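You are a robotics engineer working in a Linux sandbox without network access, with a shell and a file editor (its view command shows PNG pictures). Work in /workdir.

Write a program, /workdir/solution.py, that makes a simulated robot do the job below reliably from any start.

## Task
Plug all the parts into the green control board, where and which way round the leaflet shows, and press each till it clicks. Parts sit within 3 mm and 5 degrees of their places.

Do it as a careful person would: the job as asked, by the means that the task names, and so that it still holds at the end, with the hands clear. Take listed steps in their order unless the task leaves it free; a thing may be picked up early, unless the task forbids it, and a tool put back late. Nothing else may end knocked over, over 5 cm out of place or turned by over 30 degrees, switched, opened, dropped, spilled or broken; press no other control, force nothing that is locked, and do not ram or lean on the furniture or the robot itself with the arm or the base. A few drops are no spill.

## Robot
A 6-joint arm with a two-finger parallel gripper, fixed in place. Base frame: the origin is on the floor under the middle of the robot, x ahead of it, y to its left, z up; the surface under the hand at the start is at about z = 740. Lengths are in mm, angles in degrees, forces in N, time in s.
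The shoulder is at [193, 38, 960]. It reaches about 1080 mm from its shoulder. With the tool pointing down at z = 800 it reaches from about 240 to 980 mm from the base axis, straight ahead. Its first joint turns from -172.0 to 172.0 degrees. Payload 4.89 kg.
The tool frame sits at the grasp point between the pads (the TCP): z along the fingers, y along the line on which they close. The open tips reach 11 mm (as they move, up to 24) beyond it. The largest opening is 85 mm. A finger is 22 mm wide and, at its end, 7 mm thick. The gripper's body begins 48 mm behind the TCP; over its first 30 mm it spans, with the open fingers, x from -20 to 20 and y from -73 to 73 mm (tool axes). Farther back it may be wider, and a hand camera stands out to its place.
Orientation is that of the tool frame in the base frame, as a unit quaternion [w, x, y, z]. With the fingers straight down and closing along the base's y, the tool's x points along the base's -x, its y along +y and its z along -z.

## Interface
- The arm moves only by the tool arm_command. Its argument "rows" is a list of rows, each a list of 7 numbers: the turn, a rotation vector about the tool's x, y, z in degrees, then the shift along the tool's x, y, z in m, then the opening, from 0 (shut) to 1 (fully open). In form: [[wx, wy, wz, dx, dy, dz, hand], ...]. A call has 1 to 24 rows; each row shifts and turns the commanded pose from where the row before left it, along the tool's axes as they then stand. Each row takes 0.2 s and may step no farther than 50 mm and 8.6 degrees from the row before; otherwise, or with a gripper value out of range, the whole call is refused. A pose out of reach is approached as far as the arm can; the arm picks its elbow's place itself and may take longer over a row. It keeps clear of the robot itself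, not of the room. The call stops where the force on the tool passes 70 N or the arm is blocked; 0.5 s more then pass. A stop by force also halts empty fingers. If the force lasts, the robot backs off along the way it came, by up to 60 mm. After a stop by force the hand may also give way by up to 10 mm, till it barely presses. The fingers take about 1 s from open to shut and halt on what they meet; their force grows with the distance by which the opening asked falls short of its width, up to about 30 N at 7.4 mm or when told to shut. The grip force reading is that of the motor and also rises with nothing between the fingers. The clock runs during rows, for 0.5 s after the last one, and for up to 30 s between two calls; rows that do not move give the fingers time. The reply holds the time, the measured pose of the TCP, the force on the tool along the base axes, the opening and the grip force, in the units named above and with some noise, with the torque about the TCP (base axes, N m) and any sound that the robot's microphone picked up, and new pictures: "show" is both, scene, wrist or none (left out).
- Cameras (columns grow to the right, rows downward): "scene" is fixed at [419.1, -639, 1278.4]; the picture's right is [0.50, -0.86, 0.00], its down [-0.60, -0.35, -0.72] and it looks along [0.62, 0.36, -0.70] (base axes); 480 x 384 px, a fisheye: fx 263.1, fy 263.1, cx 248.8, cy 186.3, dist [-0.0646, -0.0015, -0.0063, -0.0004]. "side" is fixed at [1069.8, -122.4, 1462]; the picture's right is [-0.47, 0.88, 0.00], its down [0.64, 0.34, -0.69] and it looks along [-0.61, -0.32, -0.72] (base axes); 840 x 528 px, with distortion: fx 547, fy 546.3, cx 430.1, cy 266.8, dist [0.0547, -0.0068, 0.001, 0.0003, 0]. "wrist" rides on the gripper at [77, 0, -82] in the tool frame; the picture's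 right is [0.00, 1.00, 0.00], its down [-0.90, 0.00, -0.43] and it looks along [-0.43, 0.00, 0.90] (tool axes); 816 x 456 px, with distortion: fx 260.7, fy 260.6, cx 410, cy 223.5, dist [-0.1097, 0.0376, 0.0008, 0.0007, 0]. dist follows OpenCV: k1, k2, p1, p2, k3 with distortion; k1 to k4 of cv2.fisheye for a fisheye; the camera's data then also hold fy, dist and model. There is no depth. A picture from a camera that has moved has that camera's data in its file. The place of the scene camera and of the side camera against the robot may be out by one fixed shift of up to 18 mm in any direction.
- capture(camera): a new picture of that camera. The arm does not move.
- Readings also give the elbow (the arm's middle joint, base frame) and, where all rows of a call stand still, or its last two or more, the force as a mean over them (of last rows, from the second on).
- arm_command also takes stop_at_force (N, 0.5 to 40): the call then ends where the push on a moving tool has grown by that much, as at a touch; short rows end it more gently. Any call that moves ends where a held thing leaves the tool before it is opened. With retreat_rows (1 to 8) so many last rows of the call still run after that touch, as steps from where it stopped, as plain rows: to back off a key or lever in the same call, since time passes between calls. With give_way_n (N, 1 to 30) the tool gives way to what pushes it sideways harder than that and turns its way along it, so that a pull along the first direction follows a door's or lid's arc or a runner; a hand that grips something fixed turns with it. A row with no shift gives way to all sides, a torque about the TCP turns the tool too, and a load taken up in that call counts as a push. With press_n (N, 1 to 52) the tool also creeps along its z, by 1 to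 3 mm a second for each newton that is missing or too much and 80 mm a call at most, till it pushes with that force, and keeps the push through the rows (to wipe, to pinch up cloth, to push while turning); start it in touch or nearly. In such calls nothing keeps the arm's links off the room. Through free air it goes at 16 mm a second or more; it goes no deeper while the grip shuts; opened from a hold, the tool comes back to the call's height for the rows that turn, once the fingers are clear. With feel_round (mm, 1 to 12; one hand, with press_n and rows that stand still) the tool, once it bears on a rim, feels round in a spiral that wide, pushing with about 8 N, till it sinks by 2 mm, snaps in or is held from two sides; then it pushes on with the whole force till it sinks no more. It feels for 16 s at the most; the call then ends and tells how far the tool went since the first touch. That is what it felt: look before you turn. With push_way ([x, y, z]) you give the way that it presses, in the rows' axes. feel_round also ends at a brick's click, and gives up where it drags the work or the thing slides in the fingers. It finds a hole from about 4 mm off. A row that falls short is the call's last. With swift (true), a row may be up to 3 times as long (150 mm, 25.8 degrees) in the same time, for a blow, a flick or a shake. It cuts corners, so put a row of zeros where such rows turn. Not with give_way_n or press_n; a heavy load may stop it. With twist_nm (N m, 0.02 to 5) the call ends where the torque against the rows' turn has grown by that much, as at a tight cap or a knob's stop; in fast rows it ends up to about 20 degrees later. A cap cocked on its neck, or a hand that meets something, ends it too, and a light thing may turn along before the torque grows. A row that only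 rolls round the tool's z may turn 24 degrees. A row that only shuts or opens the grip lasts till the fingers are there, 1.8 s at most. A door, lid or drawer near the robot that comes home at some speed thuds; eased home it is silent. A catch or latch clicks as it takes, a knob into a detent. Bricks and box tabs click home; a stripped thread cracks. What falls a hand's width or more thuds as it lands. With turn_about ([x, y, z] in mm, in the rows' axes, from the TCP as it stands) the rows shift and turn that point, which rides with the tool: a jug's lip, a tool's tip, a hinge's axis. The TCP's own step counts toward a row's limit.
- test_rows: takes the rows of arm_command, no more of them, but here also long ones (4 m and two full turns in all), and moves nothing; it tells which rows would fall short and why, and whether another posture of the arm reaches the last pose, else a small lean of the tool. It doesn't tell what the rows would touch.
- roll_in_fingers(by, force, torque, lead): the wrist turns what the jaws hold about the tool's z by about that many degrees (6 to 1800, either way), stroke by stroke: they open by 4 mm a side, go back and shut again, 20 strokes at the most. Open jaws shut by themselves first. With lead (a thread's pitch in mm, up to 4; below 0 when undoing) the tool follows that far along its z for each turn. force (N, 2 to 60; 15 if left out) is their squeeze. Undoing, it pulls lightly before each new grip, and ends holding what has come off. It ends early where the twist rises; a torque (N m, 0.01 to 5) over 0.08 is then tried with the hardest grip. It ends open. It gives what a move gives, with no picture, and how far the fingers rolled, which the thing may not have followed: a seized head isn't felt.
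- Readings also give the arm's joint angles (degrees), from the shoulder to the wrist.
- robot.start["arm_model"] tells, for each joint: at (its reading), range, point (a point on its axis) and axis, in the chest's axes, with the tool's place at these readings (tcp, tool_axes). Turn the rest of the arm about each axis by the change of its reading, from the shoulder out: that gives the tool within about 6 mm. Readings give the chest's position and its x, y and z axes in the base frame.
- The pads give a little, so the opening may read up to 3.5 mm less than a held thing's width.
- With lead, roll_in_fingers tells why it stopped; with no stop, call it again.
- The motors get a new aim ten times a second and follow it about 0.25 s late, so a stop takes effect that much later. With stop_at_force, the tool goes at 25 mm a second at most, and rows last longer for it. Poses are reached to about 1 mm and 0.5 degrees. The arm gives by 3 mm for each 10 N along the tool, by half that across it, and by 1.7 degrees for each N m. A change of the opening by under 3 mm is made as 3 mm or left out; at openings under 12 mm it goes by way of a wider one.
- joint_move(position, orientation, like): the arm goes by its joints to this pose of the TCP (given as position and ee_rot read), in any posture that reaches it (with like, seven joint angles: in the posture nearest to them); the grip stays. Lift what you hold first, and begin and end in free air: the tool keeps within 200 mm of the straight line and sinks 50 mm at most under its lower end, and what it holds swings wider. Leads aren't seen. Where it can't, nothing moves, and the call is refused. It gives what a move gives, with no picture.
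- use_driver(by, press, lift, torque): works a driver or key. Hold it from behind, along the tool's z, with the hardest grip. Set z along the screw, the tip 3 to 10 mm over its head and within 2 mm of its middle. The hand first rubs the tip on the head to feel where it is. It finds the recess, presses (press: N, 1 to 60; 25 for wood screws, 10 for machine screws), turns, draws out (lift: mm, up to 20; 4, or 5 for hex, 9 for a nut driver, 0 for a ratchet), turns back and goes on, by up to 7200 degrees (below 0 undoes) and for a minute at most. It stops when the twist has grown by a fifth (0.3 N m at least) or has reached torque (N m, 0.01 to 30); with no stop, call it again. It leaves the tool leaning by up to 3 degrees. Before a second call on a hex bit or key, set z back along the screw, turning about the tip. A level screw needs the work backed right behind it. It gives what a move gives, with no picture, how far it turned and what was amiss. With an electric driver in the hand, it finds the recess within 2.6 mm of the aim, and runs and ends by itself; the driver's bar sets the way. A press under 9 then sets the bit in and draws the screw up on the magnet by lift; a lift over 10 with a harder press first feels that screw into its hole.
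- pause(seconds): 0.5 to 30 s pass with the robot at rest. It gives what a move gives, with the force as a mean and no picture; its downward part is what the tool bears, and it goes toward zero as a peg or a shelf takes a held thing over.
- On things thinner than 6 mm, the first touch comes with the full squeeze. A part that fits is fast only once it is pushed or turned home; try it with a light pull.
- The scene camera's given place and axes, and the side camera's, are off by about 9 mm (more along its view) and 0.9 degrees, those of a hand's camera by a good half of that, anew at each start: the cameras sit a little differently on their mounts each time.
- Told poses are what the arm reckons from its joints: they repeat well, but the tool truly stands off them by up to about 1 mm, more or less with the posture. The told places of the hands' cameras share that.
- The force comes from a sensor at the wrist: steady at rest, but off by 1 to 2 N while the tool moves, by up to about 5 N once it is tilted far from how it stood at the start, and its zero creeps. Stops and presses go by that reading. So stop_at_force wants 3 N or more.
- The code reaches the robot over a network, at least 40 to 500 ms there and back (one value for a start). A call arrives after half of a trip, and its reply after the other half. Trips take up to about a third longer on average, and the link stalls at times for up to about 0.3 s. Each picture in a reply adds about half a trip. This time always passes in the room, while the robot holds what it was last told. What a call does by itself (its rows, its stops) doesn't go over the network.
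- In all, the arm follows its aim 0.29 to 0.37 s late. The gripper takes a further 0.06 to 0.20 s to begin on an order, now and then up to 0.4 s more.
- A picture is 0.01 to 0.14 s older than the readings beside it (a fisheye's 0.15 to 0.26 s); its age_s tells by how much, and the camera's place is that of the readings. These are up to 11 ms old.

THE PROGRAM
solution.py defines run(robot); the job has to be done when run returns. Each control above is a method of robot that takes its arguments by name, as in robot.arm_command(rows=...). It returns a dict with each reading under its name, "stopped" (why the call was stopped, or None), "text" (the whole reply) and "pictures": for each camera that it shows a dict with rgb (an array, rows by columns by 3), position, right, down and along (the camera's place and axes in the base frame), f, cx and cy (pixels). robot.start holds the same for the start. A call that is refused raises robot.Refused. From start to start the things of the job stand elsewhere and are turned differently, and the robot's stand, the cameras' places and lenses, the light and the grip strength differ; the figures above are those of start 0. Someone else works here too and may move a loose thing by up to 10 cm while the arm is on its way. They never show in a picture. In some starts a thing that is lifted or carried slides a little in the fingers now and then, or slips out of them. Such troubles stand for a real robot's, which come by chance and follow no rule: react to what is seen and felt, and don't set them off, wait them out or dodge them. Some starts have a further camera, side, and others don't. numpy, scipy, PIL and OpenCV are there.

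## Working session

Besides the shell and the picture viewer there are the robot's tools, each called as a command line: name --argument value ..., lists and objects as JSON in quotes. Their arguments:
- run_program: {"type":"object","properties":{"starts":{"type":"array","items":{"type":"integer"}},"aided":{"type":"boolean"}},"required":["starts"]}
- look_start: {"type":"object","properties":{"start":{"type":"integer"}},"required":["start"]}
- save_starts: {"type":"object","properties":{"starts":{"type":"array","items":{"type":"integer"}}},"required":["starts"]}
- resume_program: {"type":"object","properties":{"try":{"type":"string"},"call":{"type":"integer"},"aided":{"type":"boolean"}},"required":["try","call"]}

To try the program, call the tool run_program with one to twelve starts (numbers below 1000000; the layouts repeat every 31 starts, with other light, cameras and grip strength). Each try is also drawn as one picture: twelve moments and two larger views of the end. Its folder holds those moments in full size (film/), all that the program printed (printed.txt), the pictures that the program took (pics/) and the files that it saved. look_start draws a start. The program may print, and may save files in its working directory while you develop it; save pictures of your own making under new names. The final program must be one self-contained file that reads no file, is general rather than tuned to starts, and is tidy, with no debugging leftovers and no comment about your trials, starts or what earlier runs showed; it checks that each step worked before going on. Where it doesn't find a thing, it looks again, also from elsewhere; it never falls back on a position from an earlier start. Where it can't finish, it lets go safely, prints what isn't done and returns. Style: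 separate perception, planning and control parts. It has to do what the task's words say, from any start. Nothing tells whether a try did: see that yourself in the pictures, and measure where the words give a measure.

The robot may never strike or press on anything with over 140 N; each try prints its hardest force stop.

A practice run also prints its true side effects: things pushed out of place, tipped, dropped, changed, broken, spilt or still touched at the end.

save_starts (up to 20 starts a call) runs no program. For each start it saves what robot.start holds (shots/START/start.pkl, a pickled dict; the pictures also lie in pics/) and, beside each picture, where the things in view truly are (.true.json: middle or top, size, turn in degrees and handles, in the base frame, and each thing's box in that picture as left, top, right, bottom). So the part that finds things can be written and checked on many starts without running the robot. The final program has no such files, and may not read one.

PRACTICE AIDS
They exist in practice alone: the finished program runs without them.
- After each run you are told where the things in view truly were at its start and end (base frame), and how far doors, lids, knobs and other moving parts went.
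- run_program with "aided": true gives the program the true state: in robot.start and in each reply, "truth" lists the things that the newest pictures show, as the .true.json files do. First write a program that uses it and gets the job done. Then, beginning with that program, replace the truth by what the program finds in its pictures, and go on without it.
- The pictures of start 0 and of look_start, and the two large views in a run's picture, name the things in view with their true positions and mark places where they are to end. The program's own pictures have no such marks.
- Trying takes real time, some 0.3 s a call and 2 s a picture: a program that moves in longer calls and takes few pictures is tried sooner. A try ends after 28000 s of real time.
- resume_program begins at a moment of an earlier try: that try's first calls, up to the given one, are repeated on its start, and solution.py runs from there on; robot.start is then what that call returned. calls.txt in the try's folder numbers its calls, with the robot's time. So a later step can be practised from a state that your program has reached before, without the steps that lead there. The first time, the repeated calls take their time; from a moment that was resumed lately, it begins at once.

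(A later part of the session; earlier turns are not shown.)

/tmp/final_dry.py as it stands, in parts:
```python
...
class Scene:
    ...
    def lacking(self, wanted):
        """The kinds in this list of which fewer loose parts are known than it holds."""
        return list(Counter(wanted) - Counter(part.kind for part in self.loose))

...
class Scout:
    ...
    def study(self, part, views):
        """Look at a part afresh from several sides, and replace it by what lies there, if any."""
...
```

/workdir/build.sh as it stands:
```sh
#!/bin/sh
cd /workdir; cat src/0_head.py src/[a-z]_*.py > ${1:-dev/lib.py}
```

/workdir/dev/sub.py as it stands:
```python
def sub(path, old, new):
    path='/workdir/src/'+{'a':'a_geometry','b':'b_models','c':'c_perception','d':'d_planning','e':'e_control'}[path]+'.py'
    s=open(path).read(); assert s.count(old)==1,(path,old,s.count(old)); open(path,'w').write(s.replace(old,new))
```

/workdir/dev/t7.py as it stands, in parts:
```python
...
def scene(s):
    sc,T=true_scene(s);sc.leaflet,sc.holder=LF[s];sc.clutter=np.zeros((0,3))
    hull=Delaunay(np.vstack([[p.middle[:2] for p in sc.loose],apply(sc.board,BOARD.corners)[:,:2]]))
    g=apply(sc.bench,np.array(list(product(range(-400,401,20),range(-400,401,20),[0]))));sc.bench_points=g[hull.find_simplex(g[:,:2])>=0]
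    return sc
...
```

```bash
cd /workdir && cat src/e_control.py
```

```text
# ======================================================================================
# Control: the arm, looking round, and the job itself
# ======================================================================================

MAX_ROWS = 24
TOUCH_FORCE = 4.0                    # ends a careful move
GUIDE_FORCE = 10.0                   # lets a part find its way into a socket
DRAG_FORCE = 3.0                     # on a part that is slid along
PRESS_FORCES = (20.0, 32.0)          # tried in turn until the part clicks
HANDLINGS = 12                       # of one part, before it is given up
NEIGHBOURHOOD = 70.0                 # of a part, in which others can be in the fingers' way


class Trouble(Exception):
    """A step didn't work out. The message tells what was seen or felt."""


class Lost(Trouble):
    """A part is nowhere to be seen."""


@dataclass
class Hold:
    """The part in the hand."""

    kind: Kind
    grasp: Grasps
    imprint: Imprint = None          # None once it isn't known how the part sits in the fingers

    @property
    def in_tool(self):
        return inverse(self.grasp.tools[0])

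    @in_tool.setter
    def in_tool(self, at):
        self.grasp.tools[0] = inverse(at)

    @property
    def width(self):
        return self.grasp.widths[0]


class Arm:
    """Turns poses into the robot's rows, and keeps track of the hand and of what it holds."""

    def __init__(self, robot, scene):
        self.robot, self.scene, self.reading = robot, scene, robot.start
        self.kinematics = Kinematics(robot.start)
        self.offset = np.zeros(3)        # of the place that the pictures tell from the one read
        self.alignments = 0
        self.aim = self.tool             # where the rows so far have sent the hand
        self.command = FULL_OPENING
        self.hold = None
        self.slipped_at = None           # where the hand was when it last lost a part
        self.clicks = 0

    @property
    def tool(self):
        w, x, y, z = self.reading["ee_rot"]
        rotation = Rotation.from_quat((x, y, z, w)).as_matrix()
        return pose(rotation, self.reading["position"] + self.offset)

    @property
    def opening(self):
        return float(np.clip(self.reading["grip_width"], 0, FULL_OPENING))

    def follow(self, tools, **options):
        """Send the hand through the poses, one row each. False if it was stopped on the way."""
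        steps = [untwist(inverse(last) @ tool) for last, tool in zip([self.aim, *tools], tools)]
        rows = [[*step[:3].tolist(), *(step[3:] / 1000).tolist(), self.command / FULL_OPENING]
                for step in steps]
        for first in range(0, len(rows), MAX_ROWS):
            try:
                self.reading = self.robot.arm_command(rows=rows[first:first + MAX_ROWS], **options)
            except self.robot.Refused as refusal:
                raise Trouble(f"a move was refused: {refusal}") from refusal
            heard, stopped = str(self.reading.get("heard")), self.reading["stopped"]
            self.clicks += "snap" in heard or "click" in heard
            reached = tools[:first + MAX_ROWS][-1]
            self.aim = self.tool if stopped or "press_n" in options else reached
            if self.hold is not None and (self.opening < 2 or "left the tool" in str(stopped)):
                self.hold, self.slipped_at = None, self.tool[:3, 3]
                raise Trouble("the part has slipped out of the fingers")
            if stopped:
                return False
        return True

    @staticmethod
    def line(start, goal, step):
        distance, angle = gap(start, goal)
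        count = max(1, int(np.ceil(max(distance / step, angle / 7))))
        return [blend(start, goal, (index + 1) / count) for index in range(count)]

    def move(self, goal, step=15.0):
        """Go straight to a pose in free air."""
        if not self.follow(self.line(self.aim, goal, step)):
            raise Trouble(f"the arm was stopped: {self.reading['stopped']}")

    def creep(self, goal, step=4.0):
        """Go straight toward a pose until the hand touches something. How far it stayed short."""
        arrived = self.follow(self.line(self.aim, goal, step), stop_at_force=TOUCH_FORCE)
        return 0.0 if arrived else gap(self.aim, goal)[0]

    def correct(self, tolerance):
        """Make up for the distance by which the hand has missed its aim."""
        goal = self.aim
        for _ in range(3):
            if max(gap(self.tool, goal)) < tolerance:
                return
            self.aim = blend(goal, self.tool, 0.7 if max(gap(self.tool, goal)) < 1 else 1.0)
            self.move(goal)
        if max(gap(self.tool, goal)) > 3:
            raise Trouble("the arm falls short of its aim")

    def navigator(self):
        load = np.zeros((0, 3))
        if self.hold is not None:
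            load = apply(self.hold.in_tool, self.hold.kind.shape.corners)
        return Navigator(self.kinematics, self.scene, max(self.opening, self.command), load)

    def travel(self, goal):
        """Go to a pose in free air, over and round the obstacles."""
        route = self.navigator().route(self.aim, goal)
        if route is None:
            raise Trouble("there is no free way for the arm")
        step, tools = 40.0 if self.hold is None else 28.0, []
        if gap(self.aim, route[0])[0] > 1:
            tools = self.line(self.aim, route[0], 15) + [route[0]]
        for tool, following in zip(route, route[1:]):
            distance, angle = gap(tools[-1] if tools else self.aim, following)
            if distance > step or angle > 8:
                tools.append(tool)
        tools += [route[-1]] * 2 + self.line(route[-1], goal, 15)
        if not self.follow(tools):
            raise Trouble(f"the arm was stopped: {self.reading['stopped']}")
        self.correct(1.5)

    def set_opening(self, opening):
        self.command = float(np.clip(opening, 0, FULL_OPENING))
        self.follow([self.aim] * 2)

    def touch_down(self, depth):
        """Lower the fingertips until they touch. Their height then, or None if they don't."""
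        tools = self.line(self.aim, shift(z=-depth) @ self.aim, 0.6)
        if self.follow(tools, stop_at_force=TOUCH_FORCE):
            return None
        return lowest_tip(self.tool, self.opening)

    def press(self, force, feel=0.0, path=()):
        """Push straight down with this force: on the spot, feeling for a hole, or along a path."""
        options = {"feel_round": feel} if feel else {}
        way = (self.aim[:3, :3].T @ -UP).tolist()
        tools = [*[self.aim] * (2 if feel else 6), *path]
        self.follow(tools, press_n=force, push_way=way, **options)

    def press_home(self):
        """Push ever harder until it clicks, then ease off. Whether it did click."""
        before = self.clicks
        for force in PRESS_FORCES:
            if self.clicks == before:
                self.press(force)
        self.press(1.0)
        return self.clicks > before

    def resists_pull(self):
        """Whether the held part stays put under a light pull."""
        return self.creep(shift(z=5) @ self.aim, 1) > 2

    def picture(self):
        """A picture of the wrist camera, taken at rest."""
        self.follow([self.aim], show="wrist")
        return self.reading["pictures"]["wrist"]

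    def align(self, told):
        """Bring the readings into line with the tool's place as the newest picture tells it."""
        self.alignments += 1
        change = (told - self.tool)[:3, 3] / self.alignments
        self.offset, self.aim = self.offset + change, shift(*change) @ self.aim


class Scout:
    """Takes the wrist camera round, and keeps the scene up to date with what it shows."""

    def __init__(self, arm, scene):
        self.arm, self.scene, self.camera = arm, scene, Camera()

    def view(self):
        view = self.camera.view(self.arm.picture(), self.arm.opening, self.scene)
        self.arm.align(view.tool)
        return view

    def things_in(self, view):
        """The things of the scene, with the part in the hand."""
        hold = self.arm.hold
        return self.scene.things() + ([(hold.kind.shape, view.tool @ hold.in_tool)] if hold else [])

    def look_at(self, target, distance, earlier=(), axis=(0, 0, 0)):
        if self.arm.hold is None:
            self.arm.command = FULL_OPENING
        tool = self.arm.navigator().viewpoint(target, distance, self.arm.aim, earlier, axis)
        if tool is None:
            raise Trouble(f"the camera can't be brought to see {np.round(target)}")
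        self.arm.travel(tool)
        return self.view()

    # ---- the workplace ----

    def survey(self):
        """Find the board, the leaflet, the holder and the parts, and calibrate the camera."""
        scene = self.scene
        views = self.find_workplace()
        for distance in (180, 180, 180, 180, 150, 150, 150):
            views.append(self.look_at(scene.board[:3, 3], distance, views[2:]))
            scene.board, agreeing = register_board(views[2:], scene.board, 14, scene.things(), True)
        if agreeing < 20:
            raise Trouble("the board's print can't be read")
        note("calibrated", agreeing, untwist(self.camera.correction), scene.board[:3, 3])
        scene.home, scene.leaflet = scene.board[:3, 3].copy(), find_leaflet(views, scene)[1]
        scene.edges = find_bench_edges(views, scene)
        self.place_holder(views)
        self.search([kind for kind in KINDS for _ in kind.seats], scene.bench[:3, 3], views)
        scene.clutter, scene.bench_points = find_clutter(views, scene), find_bench_points(scene)

    def find_workplace(self):
        """Find the board and its leaflet from high above. Returns the last two views."""
        scene, base = self.scene, self.arm.kinematics.base
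        pictures = self.arm.robot.start["pictures"]
        fixed = [Camera().view(picture) for name, picture in pictures.items() if name != "wrist"]
        sighted = sorted((found for view in fixed for found in find_boards([view], base, 1000)[:2]),
                         key=lambda found: -found[0])
        ring = [turn("z", bearing) @ shift(700, 0, BENCH_HEIGHT + BOARD_HEIGHT)
                for bearing in (0, -30, -60, 30, 60, -90, 90)]
        for scene.board in [at for score, at in sighted if score > 0.5] + ring:
            views = []
            for _ in range(4):
                try:
                    views.append(self.look_at(scene.board[:3, 3], 400, views))
                except Trouble:
                    break
                score, board = find_boards(views, scene.board[:3, 3], 260)[0]
                if score < 0.55:
                    break
                scene.board = board
                fit, leaflet = find_leaflet(views, scene)
                if len(views) > 1 and fit > 0.42:
                    scene.leaflet = leaflet
                    return views[-2:]
        raise Trouble("the board and its leaflet weren't found")

    def check_board(self, view):
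        """Update the board's pose from a close view. Whether the view shows it where it was."""
        scene = self.scene
        board, agreeing = register_board([view], scene.board, 4, self.things_in(view))
        note("board", untwist(inverse(scene.board) @ board)[2:], agreeing)
        if agreeing:
            scene.board = board
        return agreeing > 0

    def refind_board(self):
        """Look for the board from above, near where it was."""
        scene, views = self.scene, []
        for distance in (200, 260, 330, 330):
            views.append(self.look_at(scene.board[:3, 3], distance, views))
            for board in (scene.board, find_boards(views, scene.board[:3, 3], 130)[0][1]):
                board[2, 3] = scene.board[2, 3]
                board, agreeing = register_board(views, board, 12, [])
                note("refind", untwist(inverse(scene.board) @ board)[2:], agreeing)
                if agreeing >= 3:
                    scene.board = board
                    return
        raise Trouble("the board isn't where it was")

    def inspect(self):
        """Look over the board, and strike off the parts that aren't seen in their sockets."""
        scene, views = self.scene, []
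        self.refind_board()
        for _ in range(3):
            views.append(self.look_at(scene.board[:3, 3], 180, views))
        for kind, seat in list(scene.seated):
            others = replace(scene, seated=list(scene.seated))
            others.seated.remove((kind, seat))
            verdict = judge(kind, scene.board @ shift(*seat), views, others, others.things())
            note("inspect", kind.name, verdict)
            if verdict.evidence < 0 and verdict.outline < 0.3:
                scene.seated = others.seated

    def place_holder(self, views):
        score, holder = find_holder(views, self.scene)
        self.scene.holder = None
        if score > 0.25:
            close, doubts = best_views(views, holder[:3, 3], 4), (0.1, 0.1, 5, 8, 8, 0.3)
            self.scene.holder = refine(HOLDER, holder, close, doubts, self.scene.things())

    def check_holder(self, view):
        """Whether the holder is where it was, as far as the view tells; else it is looked for."""
        scene = self.scene
        if scene.holder is None:
            return False
        support, _, count = outline_support(HOLDER, scene.holder, view, self.things_in(view))
        if count < 180 or support > 0.42 or view.resolution(scene.holder[:3, 3]) < 1:
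            return True
        views = []
        for distance in (330, 260, 260):
            views.append(self.look_at(scene.holder[:3, 3], distance, views))
        note("holder", support, count, scene.holder[:3, 3])
        self.place_holder(views)
        note("holder now", None if scene.holder is None else scene.holder[:3, 3])
        return False

    # ---- loose parts ----

    def search(self, wanted, near, views):
        """Look round, adding to the views, until the wanted parts are known. Whether they are."""
        scene = self.scene
        grid = apply(scene.leaflet, list(product(range(-360, 361, 120), range(-480, 1, 110), [0])))
        grid, spots, visited = grid[scene.is_open(grid)], [], []
        for view in views:
            spots += self.take_stock(view, views, wanted)
        while scene.lacking(wanted) and len(visited) < 30:
            grid = [point for point in grid if not any(
                view.resolution(point) > 0.8 and view.shows(point, 60) > 0.7 for view in views)]
            leads = [(strength - norm(point - near) / 1200, point)
                     for strength, point in spots + [(0.42, point) for point in grid]
                     if not self.explained(point)
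                     and all(norm(point - other) > 25 for other in visited)]
            if not leads:
                break
            _, target = max(leads, key=lambda lead: lead[0])
            visited.append(target)
            try:
                views.append(self.look_at(target, 190, best_views(views, target, 2)))
< truncated lines 334-465 >
... 2, 1.5))
        verdict = judge(part.kind, at, [view], self.scene, things)
        note("confirm", untwist(inverse(part.pose) @ at), verdict)
        if verdict.outline < 0.25 or max(gap(at, part.pose)) > 5:
            raise Trouble("the part isn't where it was seen")
        part.pose = at

    def check_hold(self, view):
        """Update the held part's pose in the hand. How far it has slid since the last check."""
        hold = self.arm.hold
        at, agreement = hold.imprint.locate(view)
        corners = hold.kind.shape.corners
        slid = norm(apply(at, corners) - apply(hold.in_tool, corners), axis=1).max()
        note("in hand", untwist(at @ inverse(hold.in_tool))[1], apply(at, hold.kind.shape.middle) - apply(hold.in_tool, hold.kind.shape.middle), agreement, "down", view.tool[2, :3] * -1)
        if agreement < 0.25:
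            hold.imprint = None
            raise Trouble("the part has turned in the fingers")
        if slid > 0.7:
            hold.in_tool = at
        return slid


class Fitter:
    """Carries out the job, part by part."""

    def __init__(self, robot):
        self.scene = Scene()
        self.arm = Arm(robot, self.scene)
        self.scout = Scout(self.arm, self.scene)

    def planner(self, kind, without=None):
        return Planner(self.arm.kinematics, self.scene, kind, without)

    def do_job(self):
        """Fit all the parts in the leaflet's order, and check them."""
        for _ in range(3):
            try:
                self.scout.survey()
                break
            except Trouble as trouble:
                print(f"While looking round: {trouble}")
        else:
            return
        for _ in range(2):
            for kind in KINDS:
                while self.scene.free_seats(kind) and self.arm.hold is None and self.fit(kind):
                    pass
            try:
                self.scout.inspect()
            except Trouble as trouble:
                print(f"While checking the board: {trouble}")
            if not self.scene.unfitted:
                break

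    def fit(self, kind):
        """Bring one more part of this kind into a socket. Whether that worked."""
        before = len(self.scene.seated)
        for _ in range(HANDLINGS):
            try:
                self.handle(kind)
            except Trouble as trouble:
                print(f"{kind.name}: {trouble}")
                self.free_hand()
                if isinstance(trouble, Lost) or self.arm.hold is not None:
                    return False
            if len(self.scene.seated) > before:
                self.scene.tried.clear()
                return True
        return False

    def handle(self, kind):
        """Pick a part up once, and take it to its socket or to a place for a better grasp."""
        part = None
        for part in self.scout.find(kind):
            seat = self.scene.seat_under(kind, part.pose)
            if seat is not None:
                return self.press_with_fingertips(part, seat)
            planner = self.planner(kind, part)
            plan = planner.plan_pick(part, planner.sockets())
            if plan is not None:
                return self.carry(part, *plan)
        if part is None:
            raise Lost("it wasn't found")
        self.make_room(part)

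    def make_room(self, part):
        """For a part that can't be grasped: move one that is in the way, or else drag it free."""
        scene = self.scene
        alone = Planner(self.arm.kinematics, replace(scene, loose=[]), part.kind)
        places = np.array([part.middle, *[socket.pose[:3, 3] for socket in alone.sockets()]])
        distances = {other: norm(places - other.middle, axis=1).min()
                     for other in scene.loose if other is not part}
        if alone.plan_pick(part, alone.sockets()) is not None:
            for other in sorted(distances, key=distances.get):
                if distances[other] < 130 and self.move_aside(other, part.middle):
                    return
        self.drag(part)

    def move_aside(self, part, point):
        """Take a part to a free place away from a point. Whether there was a way to."""
        part = self.scout.study(part, []) if part in self.scene.loose else None
        if part is None:
            return False
        planner = self.planner(part.kind, part)
        plan = planner.plan_pick(part, planner.rests_at(planner.free_spots(avoid=point)))
        if plan is not None:
            self.carry(part, *plan)
        return plan is not None

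    def drag(self, part):
        """Slide a part into the open, under the shut fingertips."""
        arm = self.arm
        plan = self.planner(part.kind, part).plan_drag(part)
        if plan is None:
            raise Trouble("there is no way to grasp it")
        tool, way = plan
        note("drag", part.middle, way, lowest_tip(tool, 0), "lean", angle_between(tool[:3, 2], -UP))
        arm.command = 0.0
        arm.travel(hover_over(tool))
        self.scout.confirm(part)
        if arm.creep(shift(z=-2) @ tool) < 4:
            start = arm.tool
            arm.press(DRAG_FORCE, path=arm.line(arm.aim, shift(*way) @ arm.aim, 2))
            note("dragged", (arm.tool - start)[:3, 3], arm.reading["force"])
            part.pose = shift(*(arm.tool - start)[:2, 3]) @ part.pose
        arm.move(hover_over(arm.aim), 6)
        self.scout.refind_board()

    def carry(self, part, grasp, tool, station):
        note("plan", part.kind.name, station.role, grasp.widths, grasp.costs, grasp.press_costs, "lean", angle_between(tool[:3, 2], -UP),
             "then", angle_between((station.pose @ grasp.tools[0])[:3, 2], -UP), "tips", lowest_tip(tool, grasp.widths[0]) - self.scene.bench[2, 3])
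        self.pick(part, grasp, tool)
        if station.role == "socket":
            self.plug_in(station)
        else:
            self.set_down(station)

    # ---- taking a part ----

    def pick(self, part, grasp, tool):
        arm, scene, width = self.arm, self.scene, grasp.widths[0]
        from_part = inverse(part.pose) @ tool
        arm.command = open_width(width, "source")
        arm.travel(hover_over(tool))
        self.scout.confirm(part)
        tool = part.pose @ from_part
        scene.tried.append(tool)
        arm.move(hover_over(tool, 24))
        arm.correct(0.5)
        if arm.creep(hover_over(tool, 2)) > 1:
            raise Trouble("the fingers met something on the way down")
        room = lowest_tip(tool, width) - scene.bench[2, 3]
        bench = arm.touch_down(4 + room) if room < 2.5 else None
        note("touch", room, None if bench is None else bench - scene.bench[2, 3])
        if bench is not None:
            if bench - scene.bench[2, 3] > 2.5:
                raise Trouble("the fingers stand on something beside the part")
            tool = shift(z=bench - scene.bench[2, 3]) @ tool
        arm.move(tool)
        arm.correct(0.5)
        arm.set_opening(0)
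        note("grip", arm.opening, width, arm.reading["force"], untwist(inverse(tool) @ arm.tool))
        if abs(arm.opening - width) > 2.5:
            raise Trouble(f"the fingers closed to {arm.opening:.1f} mm, not {width:.1f}")
        scene.loose.remove(part)
        hold = arm.hold = Hold(part.kind, grasp)
        hold.in_tool = twist(untwist(inverse(arm.tool) @ tool) * (0, 1, 0, 1, 0, 1)) @ hold.in_tool
        hold.imprint = Imprint(part.kind.shape, hold.in_tool, self.scout.view())
        arm.move(hover_over(tool), 6)

    # ---- setting it somewhere ----

    def arrive(self, station):
        """Bring the held part over a station. Returns the tool's pose that sets it there."""
        arm, hold, scene = self.arm, self.arm.hold, self.scene
        on_board = inverse(scene.board) @ station.pose
        for attempt in range(3):
            arm.travel(hover_over(station.pose @ inverse(hold.in_tool)))
            view = self.scout.view()
            slid = self.scout.check_hold(view) if hold.imprint else 0.0
            if station.role == "socket":
                before = scene.board
                if not self.scout.check_board(view) and attempt == 0:
                    self.scout.refind_board()
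                station = replace(station, pose=scene.board @ on_board)
                slid = max(slid, *gap(before, scene.board))
            elif station.role == "pocket":
                before = scene.holder
                if not self.scout.check_holder(view):
                    raise Trouble("the holder has been moved")
                scene.holder = refine(HOLDER, before, [view], (0.1, 0.1, 1, 2, 2, 0.3),
                                      self.scout.things_in(view))
                note("holder", untwist(inverse(before) @ scene.holder))
                station = replace(station, pose=scene.holder @ inverse(before) @ station.pose)
            wanted = hover_over(station.pose @ inverse(hold.in_tool))
            if slid > 2.5:
                station = self.planner(hold.kind).plan_put(hold.grasp, [station])
                if station is None:
                    raise Trouble("the part can't be set there as it is now held")
                on_board = inverse(scene.board) @ station.pose
                wanted = hover_over(station.pose @ inverse(hold.in_tool))
            if max(gap(arm.aim, wanted)) < 15:
                return station.pose @ inverse(hold.in_tool)
        raise Trouble("the part or its place keeps moving")

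    def enter(self, tool, entry):
        """Lower the held part into a socket or pocket. Whether it has got past the rim."""
        arm = self.arm
        arm.move(shift(z=entry + 16) @ tool, 8)
        if arm.creep(shift(z=entry + 2.5) @ tool) > 1:
            return False
        arm.correct(0.25)
        arm.creep(shift(z=-3) @ tool, 1.5)
        inside = max(3.0, (arm.tool - tool)[2, 3] - 0.9)
        for feel in (0.0, 3.0):
            if (arm.tool - tool)[2, 3] > inside:
                note("enter", (arm.tool - tool)[:3, 3] @ self.scene.board[:3, :3])
                arm.press(GUIDE_FORCE, feel)
        return (arm.tool - tool)[2, 3] < max(3.5, inside)

    def plug_in(self, station):
        arm, hold = self.arm, self.arm.hold
        on_board = inverse(self.scene.board) @ station.pose
        for attempt in range(3):
            held = hold.in_tool
            tool = self.arrive(replace(station, pose=self.scene.board @ on_board))
            if attempt and max(gap(held, hold.in_tool)) > 0.5:
                raise Trouble("the part gives way in the fingers")
            clicks = arm.clicks
            inside = self.enter(tool, hold.kind.entry)
            if inside and arm.clicks == clicks:
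                arm.press_home()
            note("pressed", hold.kind.name, arm.clicks > clicks, "part in seat frame", untwist(inverse(self.scene.board @ shift(*station.seat)) @ arm.tool @ hold.in_tool @ inverse(pose(on_board[:3, :3]))))
            if arm.clicks > clicks:
                self.scene.seated.append((hold.kind, station.seat))
                return self.let_go("socket")
            if inside and arm.resists_pull():  # it stands there, to be pressed with the fingertips
                self.scene.loose.append(Part(hold.kind, self.scene.board @ on_board))
                return self.let_go("socket")
            arm.move(hover_over(arm.aim), 5)
        raise Trouble("the part doesn't go into its socket")

    def set_down(self, station):
        arm, hold = self.arm, self.arm.hold
        tool = self.arrive(station)
        if station.role == "pocket":
            if not self.enter(tool, POCKET_ENTRY):
                raise Trouble("the part doesn't go into the holder")
        else:
            if hold.imprint:
                arm.move(hover_over(tool, 28))
            if not arm.creep(hover_over(tool, 3)):
                arm.creep(hover_over(tool, -4 if hold.imprint else -HOVER), 0.8)
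            note("set down", station.role, (arm.tool - tool)[2, 3])
            if hold.imprint and (arm.tool - tool)[2, 3] > 6:
                hold.imprint = None
                self.scene.clutter = np.vstack([self.scene.clutter, station.pose[:3, 3] + 20 * UP])
                raise Trouble("something is in the way where the part was to be set down")
        self.scene.loose.append(Part(hold.kind, arm.tool @ hold.in_tool))
        self.let_go(station.role)

    def let_go(self, role):
        arm = self.arm
        width, arm.hold = arm.hold.width, None
        arm.set_opening(open_width(width, role))
        arm.move(hover_over(arm.aim, 14), 3)
        arm.move(hover_over(arm.aim, HOVER - 14))

    def press_with_fingertips(self, part, seat):
        """Press home a part that already stands in its socket."""
        arm, scene = self.arm, self.scene
        tool = self.planner(part.kind, part).plan_press(part.pose)
        if tool is None:
            raise Trouble("the fingertips can't reach the part's top")
        arm.command = 0.0
        arm.travel(hover_over(tool))
        self.scout.confirm(part)
        arm.creep(shift(z=-8) @ tool, 2.5)
        clicked = arm.press_home()
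        proud = lowest_tip(arm.tool, 0) - scene.board[2, 3] - seat[2] - part.kind.shape.high[2]
        note("fingertips", clicked, proud)
        arm.move(hover_over(tool), 8)
        if not clicked and proud > 0.7:
            raise Trouble("the part doesn't click")
        scene.loose.remove(part)
        scene.seated.append((part.kind, seat))

    def free_hand(self):
        """After some trouble: rise clear, and set down what the hand holds."""
        arm = self.arm
        for _ in range(4):
            try:
                if arm.hold is None and arm.command == 0 and arm.opening > 2:
                    arm.set_opening(open_width(arm.opening, "source"))
                height = arm.aim[2, 3] - self.scene.bench[2, 3]
                arm.move(hover_over(arm.aim, max(0, 70 - height)), 5)
                if arm.hold is not None:
                    station = self.planner(arm.hold.kind).plan_put_away(arm.hold.grasp)
                    if station is None:
                        raise Trouble("there is nowhere to set the part down")
                    self.set_down(station)
                return
            except Trouble as trouble:
                print(f"While freeing the hand: {trouble}")

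    def withdraw(self):
        """Leave the hand empty and open, well over the bench."""
        arm = self.arm
        try:
            if arm.hold is not None:
                arm.creep(shift(z=self.scene.bench[2, 3] - arm.aim[2, 3]) @ arm.aim)
                self.let_go("bench")
            self.scout.look_at(self.scene.board[:3, 3], 300)
        except Trouble as trouble:
            print(f"While withdrawing: {trouble}")


def run(robot):
    fitter = Fitter(robot)
    fitter.do_job()
    fitter.withdraw()
    missing = [kind.name for kind in KINDS for _ in fitter.scene.free_seats(kind)]
    print(f"Not plugged in: {', '.join(missing)}." if missing else "All the parts are plugged in.")
```

```bash
cd /workdir && sed -n 325,470p src/e_control.py
```

```text
                     for strength, point in spots + [(0.42, point) for point in grid]
                     if not self.explained(point)
                     and all(norm(point - other) > 25 for other in visited)]
            if not leads:
                break
            _, target = max(leads, key=lambda lead: lead[0])
            visited.append(target)
            try:
                views.append(self.look_at(target, 190, best_views(views, target, 2)))
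            except Trouble:
                continue
            spots += self.take_stock(views[-1], views, wanted)
        return not scene.lacking(wanted)

    def explained(self, point):
        return any(norm(part.middle - point) < part.kind.shape.radius for part in self.scene.loose)

    def take_stock(self, view, views, wanted, around=None):
        """Add the parts that a view newly shows to the scene. Returns the other spots in it."""
        scene, doubtful = self.scene, []
        for strength, point in find_spots(view, scene):
            if self.explained(point) or around is not None and norm(point - around) > NEIGHBOURHOOD:
                continue
            part = None
            if view.resolution(point) > 0.85 and view in best_views(views, point, 2):
                part = identify(point, views, scene.unfitted, scene)
                missing = scene.lacking(wanted)
                if 0 < len(missing) < 3 and (part is None or not part.verdict.convincing):
                    part = identify(point, views, missing, scene, any_tilt=True)
            if part is None or not part.verdict.convincing:
                doubtful.append((strength, point))
            elif part.verdict.clear or part.verdict.witnesses > 1 and view.resolution(point) > 1.2:
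                note("found", part.kind.name, part.middle, part.verdict)
                self.admit(part)
            else:
                doubtful.append((strength + 0.1, point))
        return doubtful

    def admit(self, part):
        """Add a part to the scene. Of two that would take up the same room, the likelier stays."""
        scene = self.scene
        rivals = [other for other in scene.loose if overlap(part, other) > 0.12]
        scene.loose = [other for other in scene.loose if other not in rivals]
        if rivals:
            things = scene.things()
            fits = [fit_part(other.kind, other.pose, part.views, scene, things)
                    for other in [part, *rivals]]
            part = likeliest(polish(fit, scene, things) for fit in fits)
        scene.loose.append(part)

    def find(self, kind):
        """The loose parts of a kind, one after the other, each just seen where it lies."""
        scene, views = self.scene, []
        near, self.arm.slipped_at = self.arm.slipped_at, None
        wanted = [kind] * len(scene.free_seats(kind))
        for attempt in range(5):
            if scene.lacking(wanted):
                self.study_all(scene.surplus)
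            if scene.lacking(wanted):
                around = self.arm.tool[:3, 3] if near is None else near
                views = self.seek(wanted, around, views[-8:])
            seen = False
            known = [part for part in scene.loose if part.kind is kind]
            known.sort(key=lambda part: part.verdict.quality if part.verdict else 1, reverse=True)
            for part in known:
                if part in scene.loose:
                    views = []
                    found = self.study(part, views)
                    if found is not None and found.kind is kind:
                        seen = True
                        yield found
                    elif near is None:
                        near = part.middle
            if seen:
                return
            if attempt == 1:
                self.study_all(list(scene.loose))

    def study_all(self, parts):
        for part in parts:
            if part in self.scene.loose:
                self.study(part, [])

    def seek(self, wanted, near, views):
        """Search for missing parts, beginning near a point. Returns the views with the new ones.

        If they aren't seen, they may hide in their own sockets or pockets: these are to be studied.
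        """
        scene, kind = self.scene, wanted[0]
        near = np.r_[near[:2], scene.bench[2, 3]]
        views = [*views, self.look_at(near, 230, views)]
        if not self.check_board(views[-1]):
            self.refind_board()
        if not self.search(wanted, near, views):
            scene.loose += [Part(kind, at) for at in scene.sockets(kind) + scene.pockets(kind)]
        return views

    def study(self, part, views):
        """Look at a part afresh from several sides, and replace it by what lies there, if any."""
        scene = self.scene
        views.append(self.look_at(part.middle, 145))
        self.check_holder(views[-1])
        for other in scene.near(part, NEIGHBOURHOOD):
            crowded = 0.75 * (other.kind.shape.radius + part.kind.shape.radius)
            if norm(other.middle - part.middle) < crowded:
                scene.loose.remove(other)
        things, best = scene.things(part), part
        for kinds, any_tilt in (([part.kind], False), ([part.kind], True), (scene.unfitted, False)):
            ends = best.pose[:3, 2] * (1, 1, 0) * best.kind.dotted_end
            middle = best.middle
            views.append(self.look_at(middle, 145, views, ends))
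            any_tilt |= len(kinds) == 1 and not lies_flat(part.kind, part.pose, scene)
            rivals = [fit_part(part.kind, best.pose, views[-3:], scene, things),
                      identify(middle, views[-3:], kinds, scene, part, any_tilt)]
            best = polish(likeliest(rivals), scene, things)
            note("study", best.kind.name, best.verdict, "up", best.pose[2, :3], "moved", gap(best.pose, part.pose)[0], dot_agreement(best.kind, best.pose, best.views))
            sure = not best.kind.dotted_end or dot_agreement(best.kind, best.pose, best.views) > 0.5
            if sure and best.verdict.clear or best.verdict.evidence < 50:
                break
        scene.loose.remove(part)
        if best.verdict.convincing:
            scene.loose.append(best)
            self.review(best, views)
        return best if best in scene.loose else None

    def review(self, part, views):
        """Bring a part's neighbours up to date with the views of it."""
        scene = self.scene
        for other in scene.near(part, NEIGHBOURHOOD):
            showing, things = best_views(views, other.middle, 2), scene.things(other)
            if showing and judge(other.kind, other.pose, showing, scene, things).evidence < 50:
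                note("gone", other.kind.name, other.middle)
                scene.loose.remove(other)
        for view in views[-2:]:
            self.take_stock(view, views, [], part.middle)

    def confirm(self, part):
        """See, from just over it, that a part still lies there, and exactly where."""
        view, things = self.view(), self.scene.things(part)
        views = [view] if lies_flat(part.kind, part.pose, self.scene) else [view, *part.views]
        at = settle(part.kind, part.pose, views, self.scene, things, (3, 2, 1.5))
        verdict = judge(part.kind, at, [view], self.scene, things)
        note("confirm", untwist(inverse(part.pose) @ at), verdict)
        if verdict.outline < 0.25 or max(gap(at, part.pose)) > 5:
            raise Trouble("the part isn't where it was seen")
        part.pose = at
```

```bash
cd /workdir && grep -n "class Verdict" -A45 src/c_perception.py; grep -n "class Scene" -A135 src/c_perception.py
```

```text
538:class Verdict:
539-    evidence: float          # for the part as against the background, in mm squared
540-    colour: float            # share of its area that has the right colour
541-    outline: float           # share of its outline that is found, by contrast
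542-    score: float             # by which rival poses and kinds are ranked
543-    witnesses: int           # so many views bear it out
544-    convincing: bool
545-
546-    @property
547-    def quality(self):
548-        return self.colour * self.outline
549-
550-    @property
551-    def clear(self):
552-        """Whether it is a better fit than a wrong kind of part can be."""
553-        return self.quality > 0.42
554-
555-
556-def judge(kind, at, views, scene, things):
557-    """How well the views bear out a part at a pose; those spoilt by glare or shade count less.
558-
559-    In its pocket or socket a part has the colours of what is round it: there its outline counts.
560-    """
561-    shape, middle = kind.shape, apply(at, kind.shape.middle)
562-    evidence, colour, outline, faint, count, resolution = np.transpose([
563-        (*Patch(view, middle, shape.radius, 0.8, things).weigh(shape, at),
564-         *outline_support(shape, at, view, things), view.resolution(middle)) for view in views])
565-    in_place = scene.pocket_under(kind, at) is not None or scene.seat_under(kind, at) is not None
566-    evidence += in_place * 500 * np.clip((outline - 0.3) / 0.2, 0, 1)
567-    quality = colour * outline
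568-    score = np.average(np.maximum(evidence, 1) * (0.15 + quality) * (1 + faint), 0, resolution)
569-    witnesses = int(((evidence > 100) & (quality > 0.15)).sum())
570-    weights = count * resolution * (0.1 + quality) ** 1.5 + 1e-6
571-    evidence, colour, outline = np.average([evidence, colour, outline], 1, weights)
572-    score *= 1 + 0.4 * dot_agreement(kind, at, views)
573-    enough = 0.3 if scene.is_over_board(middle) else 0.22
574-    return Verdict(evidence, colour, outline, score, witnesses,
575-                   convincing=evidence > 180 and colour * outline > enough)
576-
577-
578-def dot_agreement(kind, at, views):
579-    """From -1 to 1: whether the views show a round part's dot or hole on the right end alone."""
580-    radii = np.hypot(*np.mgrid[-6:6.1:0.5, -6:6.1:0.5])
581-    votes = []
582-    for view, side in product(views if kind.dotted_end else (), (1, -1)):
583-        end = at @ shift(z=kind.shape.high[2] * (side > 0))
```

```bash
cd /workdir && grep -n "class Scene" src/*.py; awk '/^class Scene/,/^def |^class [^S]/' src/b_models.py | head -170
```

```text
src/b_models.py:213:class Scene:
class Scene:
    """All that is known of the workplace. Poses are in the robot's base frame."""

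    board: np.ndarray = None
    home: np.ndarray = None                         # where the board's middle was at first
    leaflet: np.ndarray = None
    holder: np.ndarray = None
    loose: list = field(default_factory=list)
    seated: list = field(default_factory=list)      # (kind, seat)
    tried: list = field(default_factory=list)       # grasps that haven't got the part in yet
    edges: list = field(default_factory=list)       # of the bench: (normal, offset, overhang)
    clutter: np.ndarray = None                      # points over leads and other low things
    bench_points: np.ndarray = None                 # a grid over what is surely bench

    @property
    def bench(self):
        """A frame on the bench top, under the board."""
        return self.board @ shift(z=-BOARD_HEIGHT)

    @property
    def unfitted(self):
        """The kinds of which a socket is still empty."""
        return [kind for kind in KINDS if self.free_seats(kind)]

    @property
    def surplus(self):
        """Loose parts that outnumber their free sockets: one of them has been mistaken."""
        counts = Counter(part.kind for part in self.loose)
        return [part for part in self.loose if counts[part.kind] > len(self.free_seats(part.kind))]

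    def lacking(self, wanted):
        """The kinds in this list of which fewer loose parts are known than it holds."""
        return list(Counter(wanted) - Counter(part.kind for part in self.loose))

    def near(self, part, distance):
        """The other loose parts within a distance of this one."""
        return [other for other in self.loose
                if other is not part and norm(other.middle - part.middle) < distance]

    def free_seats(self, kind):
        return [seat for seat in kind.seats if (kind, seat) not in self.seated]

    def seat_under(self, kind, at):
        """The free seat in whose socket a part at this pose stands the right way round, if any."""
        for seat, twin in product(self.free_seats(kind), kind.twins):
            miss = untwist(inverse(self.board @ shift(*seat)) @ at @ twin)
            if norm(miss[:3]) < 12 and norm(miss[3:5]) < 2.2 and -3 < miss[5] < kind.entry - 2.5:
                return seat
        return None

    def sockets(self, kind):
        """The poses in which a part of this kind is home in a free socket."""
        return [self.board @ shift(*seat) for seat in self.free_seats(kind)]

    def pockets(self, kind):
        """The poses in which a part of this kind can stand in the holder."""
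        return [self.holder @ shift(x, side * y, z) @ turn("z", 90 - 90 * side)
                for (x, y, z), side in product(kind.pockets, (1, -1)) if self.holder is not None]

    def pocket_under(self, kind, at):
        """The one of those poses that is close to this pose, if any."""
        return next((pocket for pocket in self.pockets(kind)
                     if np.less(gap(at, pocket), (4.5, 15)).all()), None)

    def is_over_board(self, point):
        return (np.abs(apply(inverse(self.board), point)[:2]) < BOARD.high[:2]).all()

    def things(self, without=None):
        """(shape, pose) of the board, the holder and the parts."""
        things = [(BOARD, self.board)]
        things += [(kind.shape, self.board @ shift(*seat)) for kind, seat in self.seated]
        things += [(part.kind.shape, part.pose) for part in self.loose if part is not without]
        return things + ([] if self.holder is None else [(HOLDER, self.holder)])

    def obstacles(self, without=None):
        solids = [solid.moved(at) for shape, at in self.things(without) for solid in shape.solids]
        if self.leaflet is not None:
            solids += [solid.moved(self.leaflet) for solid in LEAFLET + NEIGHBOURS]
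        return solids

    def is_open(self, points):
        """Which points lie over the bench, and not under the leaflet or among its neighbours."""
        local = apply(inverse(self.leaflet), points)
        x, y = np.abs(local[..., 0]), local[..., 1]
        is_open = (x < 440) & (y < np.where(x < LEAFLET_WIDTH / 2 + 20, 0, 60))
        for normal, offset, overhang in self.edges:
            is_open &= points @ normal < offset + overhang
        return is_open
```

```bash
cd /workdir && cat src/0_head.py && python3 - <<'EOF'
import sys
sys.path.insert(0,'/workdir/dev')
from sub import sub
sub('e', """            if scene.lacking(wanted):
                self.study_all(scene.surplus)
""", """            if scene.lacking(wanted):
                self.study_all(list(scene.loose) if attempt == 2 else scene.surplus)
""")
sub('e', """            if seen:
                return
            if attempt == 1:
                self.study_all(list(scene.loose))

    def study_all(self, parts):
        for part in parts:
            if part in self.scene.loose:
                self.study(part, [])
""", """            if seen:
                return

    def study_all(self, parts):
        \"\"\"Look afresh at parts that may have been taken for the wrong kind.\"\"\"
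        for part in parts:
            try:
                if part in self.scene.loose:
                    self.study(part, [])
            except Trouble as trouble:
                print(f"While looking at the {part.kind.name}: {trouble}")
""")
EOF
./build.sh && python3 dev/final.py /tmp/final_dry.py; cat mk.sh; ls dev | head -100
```

```text
"""Plug the thirteen parts into the control board, in the order and the way round of the leaflet.

The parts of this file build on each other from top to bottom:

  Geometry    poses, convex solids and the camera's lens
  Models      the parts, the board, the holder, the leaflet and the hand, as solids
  Perception  finds those models in pictures of the wrist camera, and calibrates that camera
  Planning    arm kinematics, grasps, regrasps, viewpoints and paths
  Control     moves the arm, and carries out the job with a check after every step

Lengths are in mm and angles in degrees. A pose is a 4 x 4 matrix.
"""

from collections import Counter
from dataclasses import dataclass, field, replace
from functools import cache, cached_property
from itertools import product

import cv2
import numpy as np
from numpy.lib.stride_tricks import sliding_window_view
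from numpy.linalg import norm
from scipy.spatial import ConvexHull
from scipy.spatial.transform import Rotation


lines 2704 over 100: 0 over 110: 0
unused def run
#!/bin/sh
cd /workdir; ./build.sh; cat dev/lib.py dev/spy.py dev/$1.py > solution.py; python3 -c "import ast;ast.parse(open('solution.py').read())"
ba.py
ba0.pkl
base.py
cases0.pkl
cases1.pkl
core0.py
dbg.py
e1.py
extra_014_start0.pkl
extra_014_start3.pkl
extra_014_start5.pkl
final.py
fit1.py
fit2.py
fit3.py
fit4.py
fit5.py
fit6.py
fit7.py
headers.pkl
leaflets.pkl
lib.py
lib_old.py
m_all.py
m_deaf.py
m_drag.py
m_drop.py
m_probe.py
m_survey.py
mem.sh
poses0.pkl
pr.sh
probe.npz
show1.py
show2.py
show3.py
show4.py
spy.py
src_backup_1
stats.py
sub.py
t1.py
t10.py
t11.py
t12.py
t13.py
t14.py
t15.py
t16.py
t17.py
t18.py
t19.py
t2.py
t20.py
t21.py
t22.py
t23.py
t24.py
t25.py
t26.py
t27.py
t28.py
t29.py
t3.py
t30.py
t31.py
t32.py
t33.py
t34.py
t35.py
t36.py
t37.py
t38.py
t4.py
t40.py
t41.py
t42.py
t43.py
t44.py
t45.py
t46.py
t47.py
t48.py
t5.py
t6.py
t7.py
t8.py
t9.py
tcol.py
tplan.py
tr.sh
v1.py
v2.py
v3.py
v4.py
v5.py
v6.py
v7.py
xp.py
```

```bash
cd /workdir && cat dev/t46.py | head -50; cat dev/t48.py | head -50
```

```text
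from dbg import *
import collections,lib
def mk(r):
    f,pic,op,gain,cor=r;cam=Camera();cam.correction=cor;cam.gain=gain;return cam.view(dict(pic,rgb=cv2.imread(f)[...,::-1].copy()),op)
S=pickle.load(open('dev/headers.pkl','rb'));R=collections.defaultdict(list);ims=[]
for run,n,where,T,refs,e in S:
    k=KN[n];sc=scene_of(e);sc.loose=[p for p in sc.loose if norm(p.pose[:3,3]-T[:3,3])>1];sc.seated=[s for s in sc.seated if s[0] is not k]
    V=[mk(r) for r in refs];things=sc.things()
    p=fit_part(k,T,V,sc,things);v=p.verdict;R[n,where].append((v.quality,v.colour,v.outline,v.evidence,*gap(T,p.pose)))
    if len(R[n,where])<=2 and where!='side': ims+=[overlay(x,k.shape,p.pose,things=things,n=200) for x in V]
for k,v in sorted(R.items()):
    v=np.array(v);print(k,len(v),'qmin %.2f'%v[:,0].min(),np.median(v,0))
sheet(ims,6)
from dbg import *
import lib
ims=[]
for run,n in (('018_start50','display module'),('021_start61','display module'),('017_start40','display module'),('017_start42','display module'),('017_start44','display module'),('018_start50','motor driver'),('025_start35','motor driver')):
    d='runs/'+run;L=pickle.load(open(d+'/views.pkl','rb'));files=sorted(glob.glob(d+'/pics/*_wrist.png'),key=lambda f:int(os.path.basename(f).split('_')[0]));files=files[len(files)-len(L):]
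    i0=[i for i,e in enumerate(L) if 'study' in e['who']][0]
    cam=Camera();cam.correction=L[-1]['correction'];V=[]
    for e,f in list(zip(L,files))[:9]:
        cam.gain=e['gain'];V.append(cam.view(dict(e['pic'],rgb=cv2.imread(f)[...,::-1].copy()),e['opening']))
    sc=scene_of(L[i0]);cands=[p for p in sc.loose if p.kind.name==n]
    tgt={'018_start50':(284,-626),'025_start35':(738,-470)}.get(run) if n=='motor driver' else None
    true=min(cands,key=lambda p:norm(p.middle[:2]-tgt)) if tgt else cands[0]
    sc.loose=[p for p in sc.loose if norm(p.middle-true.middle)>30]
    bv=best_views(V,true.middle,3);t=fit_part(true.kind,true.pose,bv,sc,sc.things())
    print(run,n,'true',t.verdict.evidence.round(),round(t.verdict.quality,2),t.verdict.score.round(),[round(v.resolution(true.middle),2) for v in bv])
    for v in bv[:2]:
        for s,p in find_spots(v,sc):
            if norm(p-true.middle)<35:
                q=identify(p,V,KINDS,sc);print('    spot',(p-true.middle).round(),q and (q.kind.name,q.verdict.evidence.round(),round(q.verdict.quality,2),q.verdict.score.round()))
    ims+=[overlay(v,true.kind.shape,t.pose,n=200) for v in (bv*3)[:3]]
sheet(ims,6)
```

```bash
cd /workdir && (timeout 500 python3 dev/t46.py; timeout 500 python3 dev/t48.py) 2>&1 | tail -60
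```

```text
('display module', 'bench') 16 qmin 0.60 [   0.68    0.85    0.82 3831.04    0.01    0.01]
('display module', 'seat') 15 qmin 0.46 [   0.59    0.76    0.77 2194.63    0.51    0.8 ]
('display module', 'side') 2 qmin 0.51 [   0.63    0.79    0.79 3491.59    0.      0.02]
('processor module', 'bench') 14 qmin 0.35 [   0.47    0.71    0.67 3239.22    0.06    0.06]
('processor module', 'seat') 15 qmin 0.27 [   0.37    0.66    0.58 2227.04    0.45    0.66]
('processor module', 'side') 5 qmin 0.46 [   0.58    0.82    0.69 3144.68    0.02    0.03]
('radio module', 'bench') 7 qmin 0.44 [   0.47    0.66    0.71 1558.79    0.05    0.11]
('radio module', 'seat') 15 qmin 0.26 [   0.41    0.71    0.59 1177.11    0.71    1.23]
('radio module', 'side') 20 qmin 0.10 [   0.67    0.87    0.77 2107.26    0.04    0.06]
018_start50 display module true 1630.0 0.5 1339.0 [np.float64(0.94), np.float64(0.57), np.float64(0.8)]
    spot [-10. -17.  -1.] ('display module', np.float64(1627.0), np.float64(0.5), np.float64(1118.0))
    spot [22. 19. -1.] ('display module', np.float64(1546.0), np.float64(0.46), np.float64(997.0))
    spot [-8.  6. -1.] ('display module', np.float64(1646.0), np.float64(0.48), np.float64(1079.0))
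    spot [ -8. -17.  -1.] ('display module', np.float64(1600.0), np.float64(0.31), np.float64(879.0))
021_start61 display module true 2569.0 0.63 3104.0 [np.float64(0.98), np.float64(1.06), np.float64(0.63)]
    spot [15. -9. -1.] ('processor module', np.float64(1539.0), np.float64(0.32), np.float64(891.0))
    spot [-24.   5.  -1.] ('display module', np.float64(1765.0), np.float64(0.2), np.float64(763.0))
    spot [ 15. -16.  -1.] ('display module', np.float64(2567.0), np.float64(0.63), np.float64(3102.0))
    spot [-3. 12. -1.] ('display module', np.float64(2566.0), np.float64(0.63), np.float64(3101.0))
    spot [-20.   9.  -1.] ('display module', np.float64(1821.0), np.float64(0.18), np.float64(719.0))
017_start40 display module true 1586.0 0.5 1244.0 [np.float64(0.55), np.float64(0.55), np.float64(0.68)]
    spot [-12. -13.  -1.] ('radio module', np.float64(1608.0), np.float64(0.39), np.float64(1606.0))
    spot [-12.  -9.  -1.] ('radio module', np.float64(1598.0), np.float64(0.39), np.float64(1565.0))
017_start42 display module true 73.0 0.44 190.0 [np.float64(0.53), np.float64(0.47), np.float64(0.64)]
    spot [-17. -17.  -1.] ('radio module', np.float64(611.0), np.float64(0.27), np.float64(394.0))
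017_start44 display module true 1895.0 0.52 1857.0 [np.float64(0.57), np.float64(0.99), np.float64(0.56)]
    spot [16. -8. -1.] ('display module', np.float64(1896.0), np.float64(0.52), np.float64(1846.0))
    spot [ 18. -13.  -1.] ('display module', np.float64(1896.0), np.float64(0.52), np.float64(1859.0))
    spot [ 7. 12. -1.] ('display module', np.float64(1895.0), np.float64(0.52), np.float64(1856.0))
018_start50 motor driver true 534.0 0.29 323.0 [np.float64(0.53), np.float64(0.9), np.float64(0.74)]
    spot [ 7.  2. -2.] ('radio module', np.float64(673.0), np.float64(0.22), np.float64(373.0))
    spot [11. 11. -2.] ('radio module', np.float64(699.0), np.float64(0.21), np.float64(387.0))
    spot [-15.  -3.  -2.] ('radio module', np.float64(675.0), np.float64(0.22), np.float64(375.0))
    spot [ 0. -9. -2.] ('radio module', np.float64(677.0), np.float64(0.22), np.float64(377.0))
025_start35 motor driver true 650.0 0.4 496.0 [np.float64(1.57), np.float64(1.37), np.float64(1.19)]
    spot [-8.  4. -2.] ('motor driver', np.float64(651.0), np.float64(0.4), np.float64(499.0))
    spot [-10.   1.  -2.] ('motor driver', np.float64(648.0), np.float64(0.4), np.float64(503.0))
```

```bash
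cd /workdir && ./mk.sh m_deaf && cat dev/m_deaf.py && cat dev/m_all.py && df -h /workdir | tail -1
```

```text
_cmd = Spy.arm_command
def arm_command(s, **k):
    r = _cmd(s, **k)
    if r.get('heard') and r['grip_width'] > 2:
        print('   (click hidden)'); r = dict(r, heard=None)
    return r
Spy.arm_command = arm_command
_fit = Fitter.fit
def fit(self, kind):
    print('==', kind.name, 'call', self.arm.robot.n, 't', self.arm.reading['time_s'], 'loose', len(self.scene.loose), 'cpu', round(time.process_time() - T0))
    if not _fit(self, kind): raise SystemExit
    return True
Fitter.fit = fit
_run = run
def run(robot):
    try: _run(Spy(robot))
    except SystemExit: print('GAVE UP')
    finally:
        print(' ' * 3000)
        dump(); print('DONE', len(LOG[-1]['seated']))
_fit = Fitter.fit
def fit(self, kind):
    print('==', kind.name, 'call', self.arm.robot.n, 't', self.arm.reading['time_s'], 'loose', len(self.scene.loose), 'cpu', round(time.process_time() - T0))
    if not _fit(self, kind): raise SystemExit
    return True
Fitter.fit = fit
_run = run
def run(robot):
    try: _run(Spy(robot))
    except SystemExit: print('GAVE UP')
    finally:
        print(' ' * 3000)
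        dump(); print('DONE', len(LOG[-1]['seated']))
/dev/vda        252G  5.7G   76G   7% /
```

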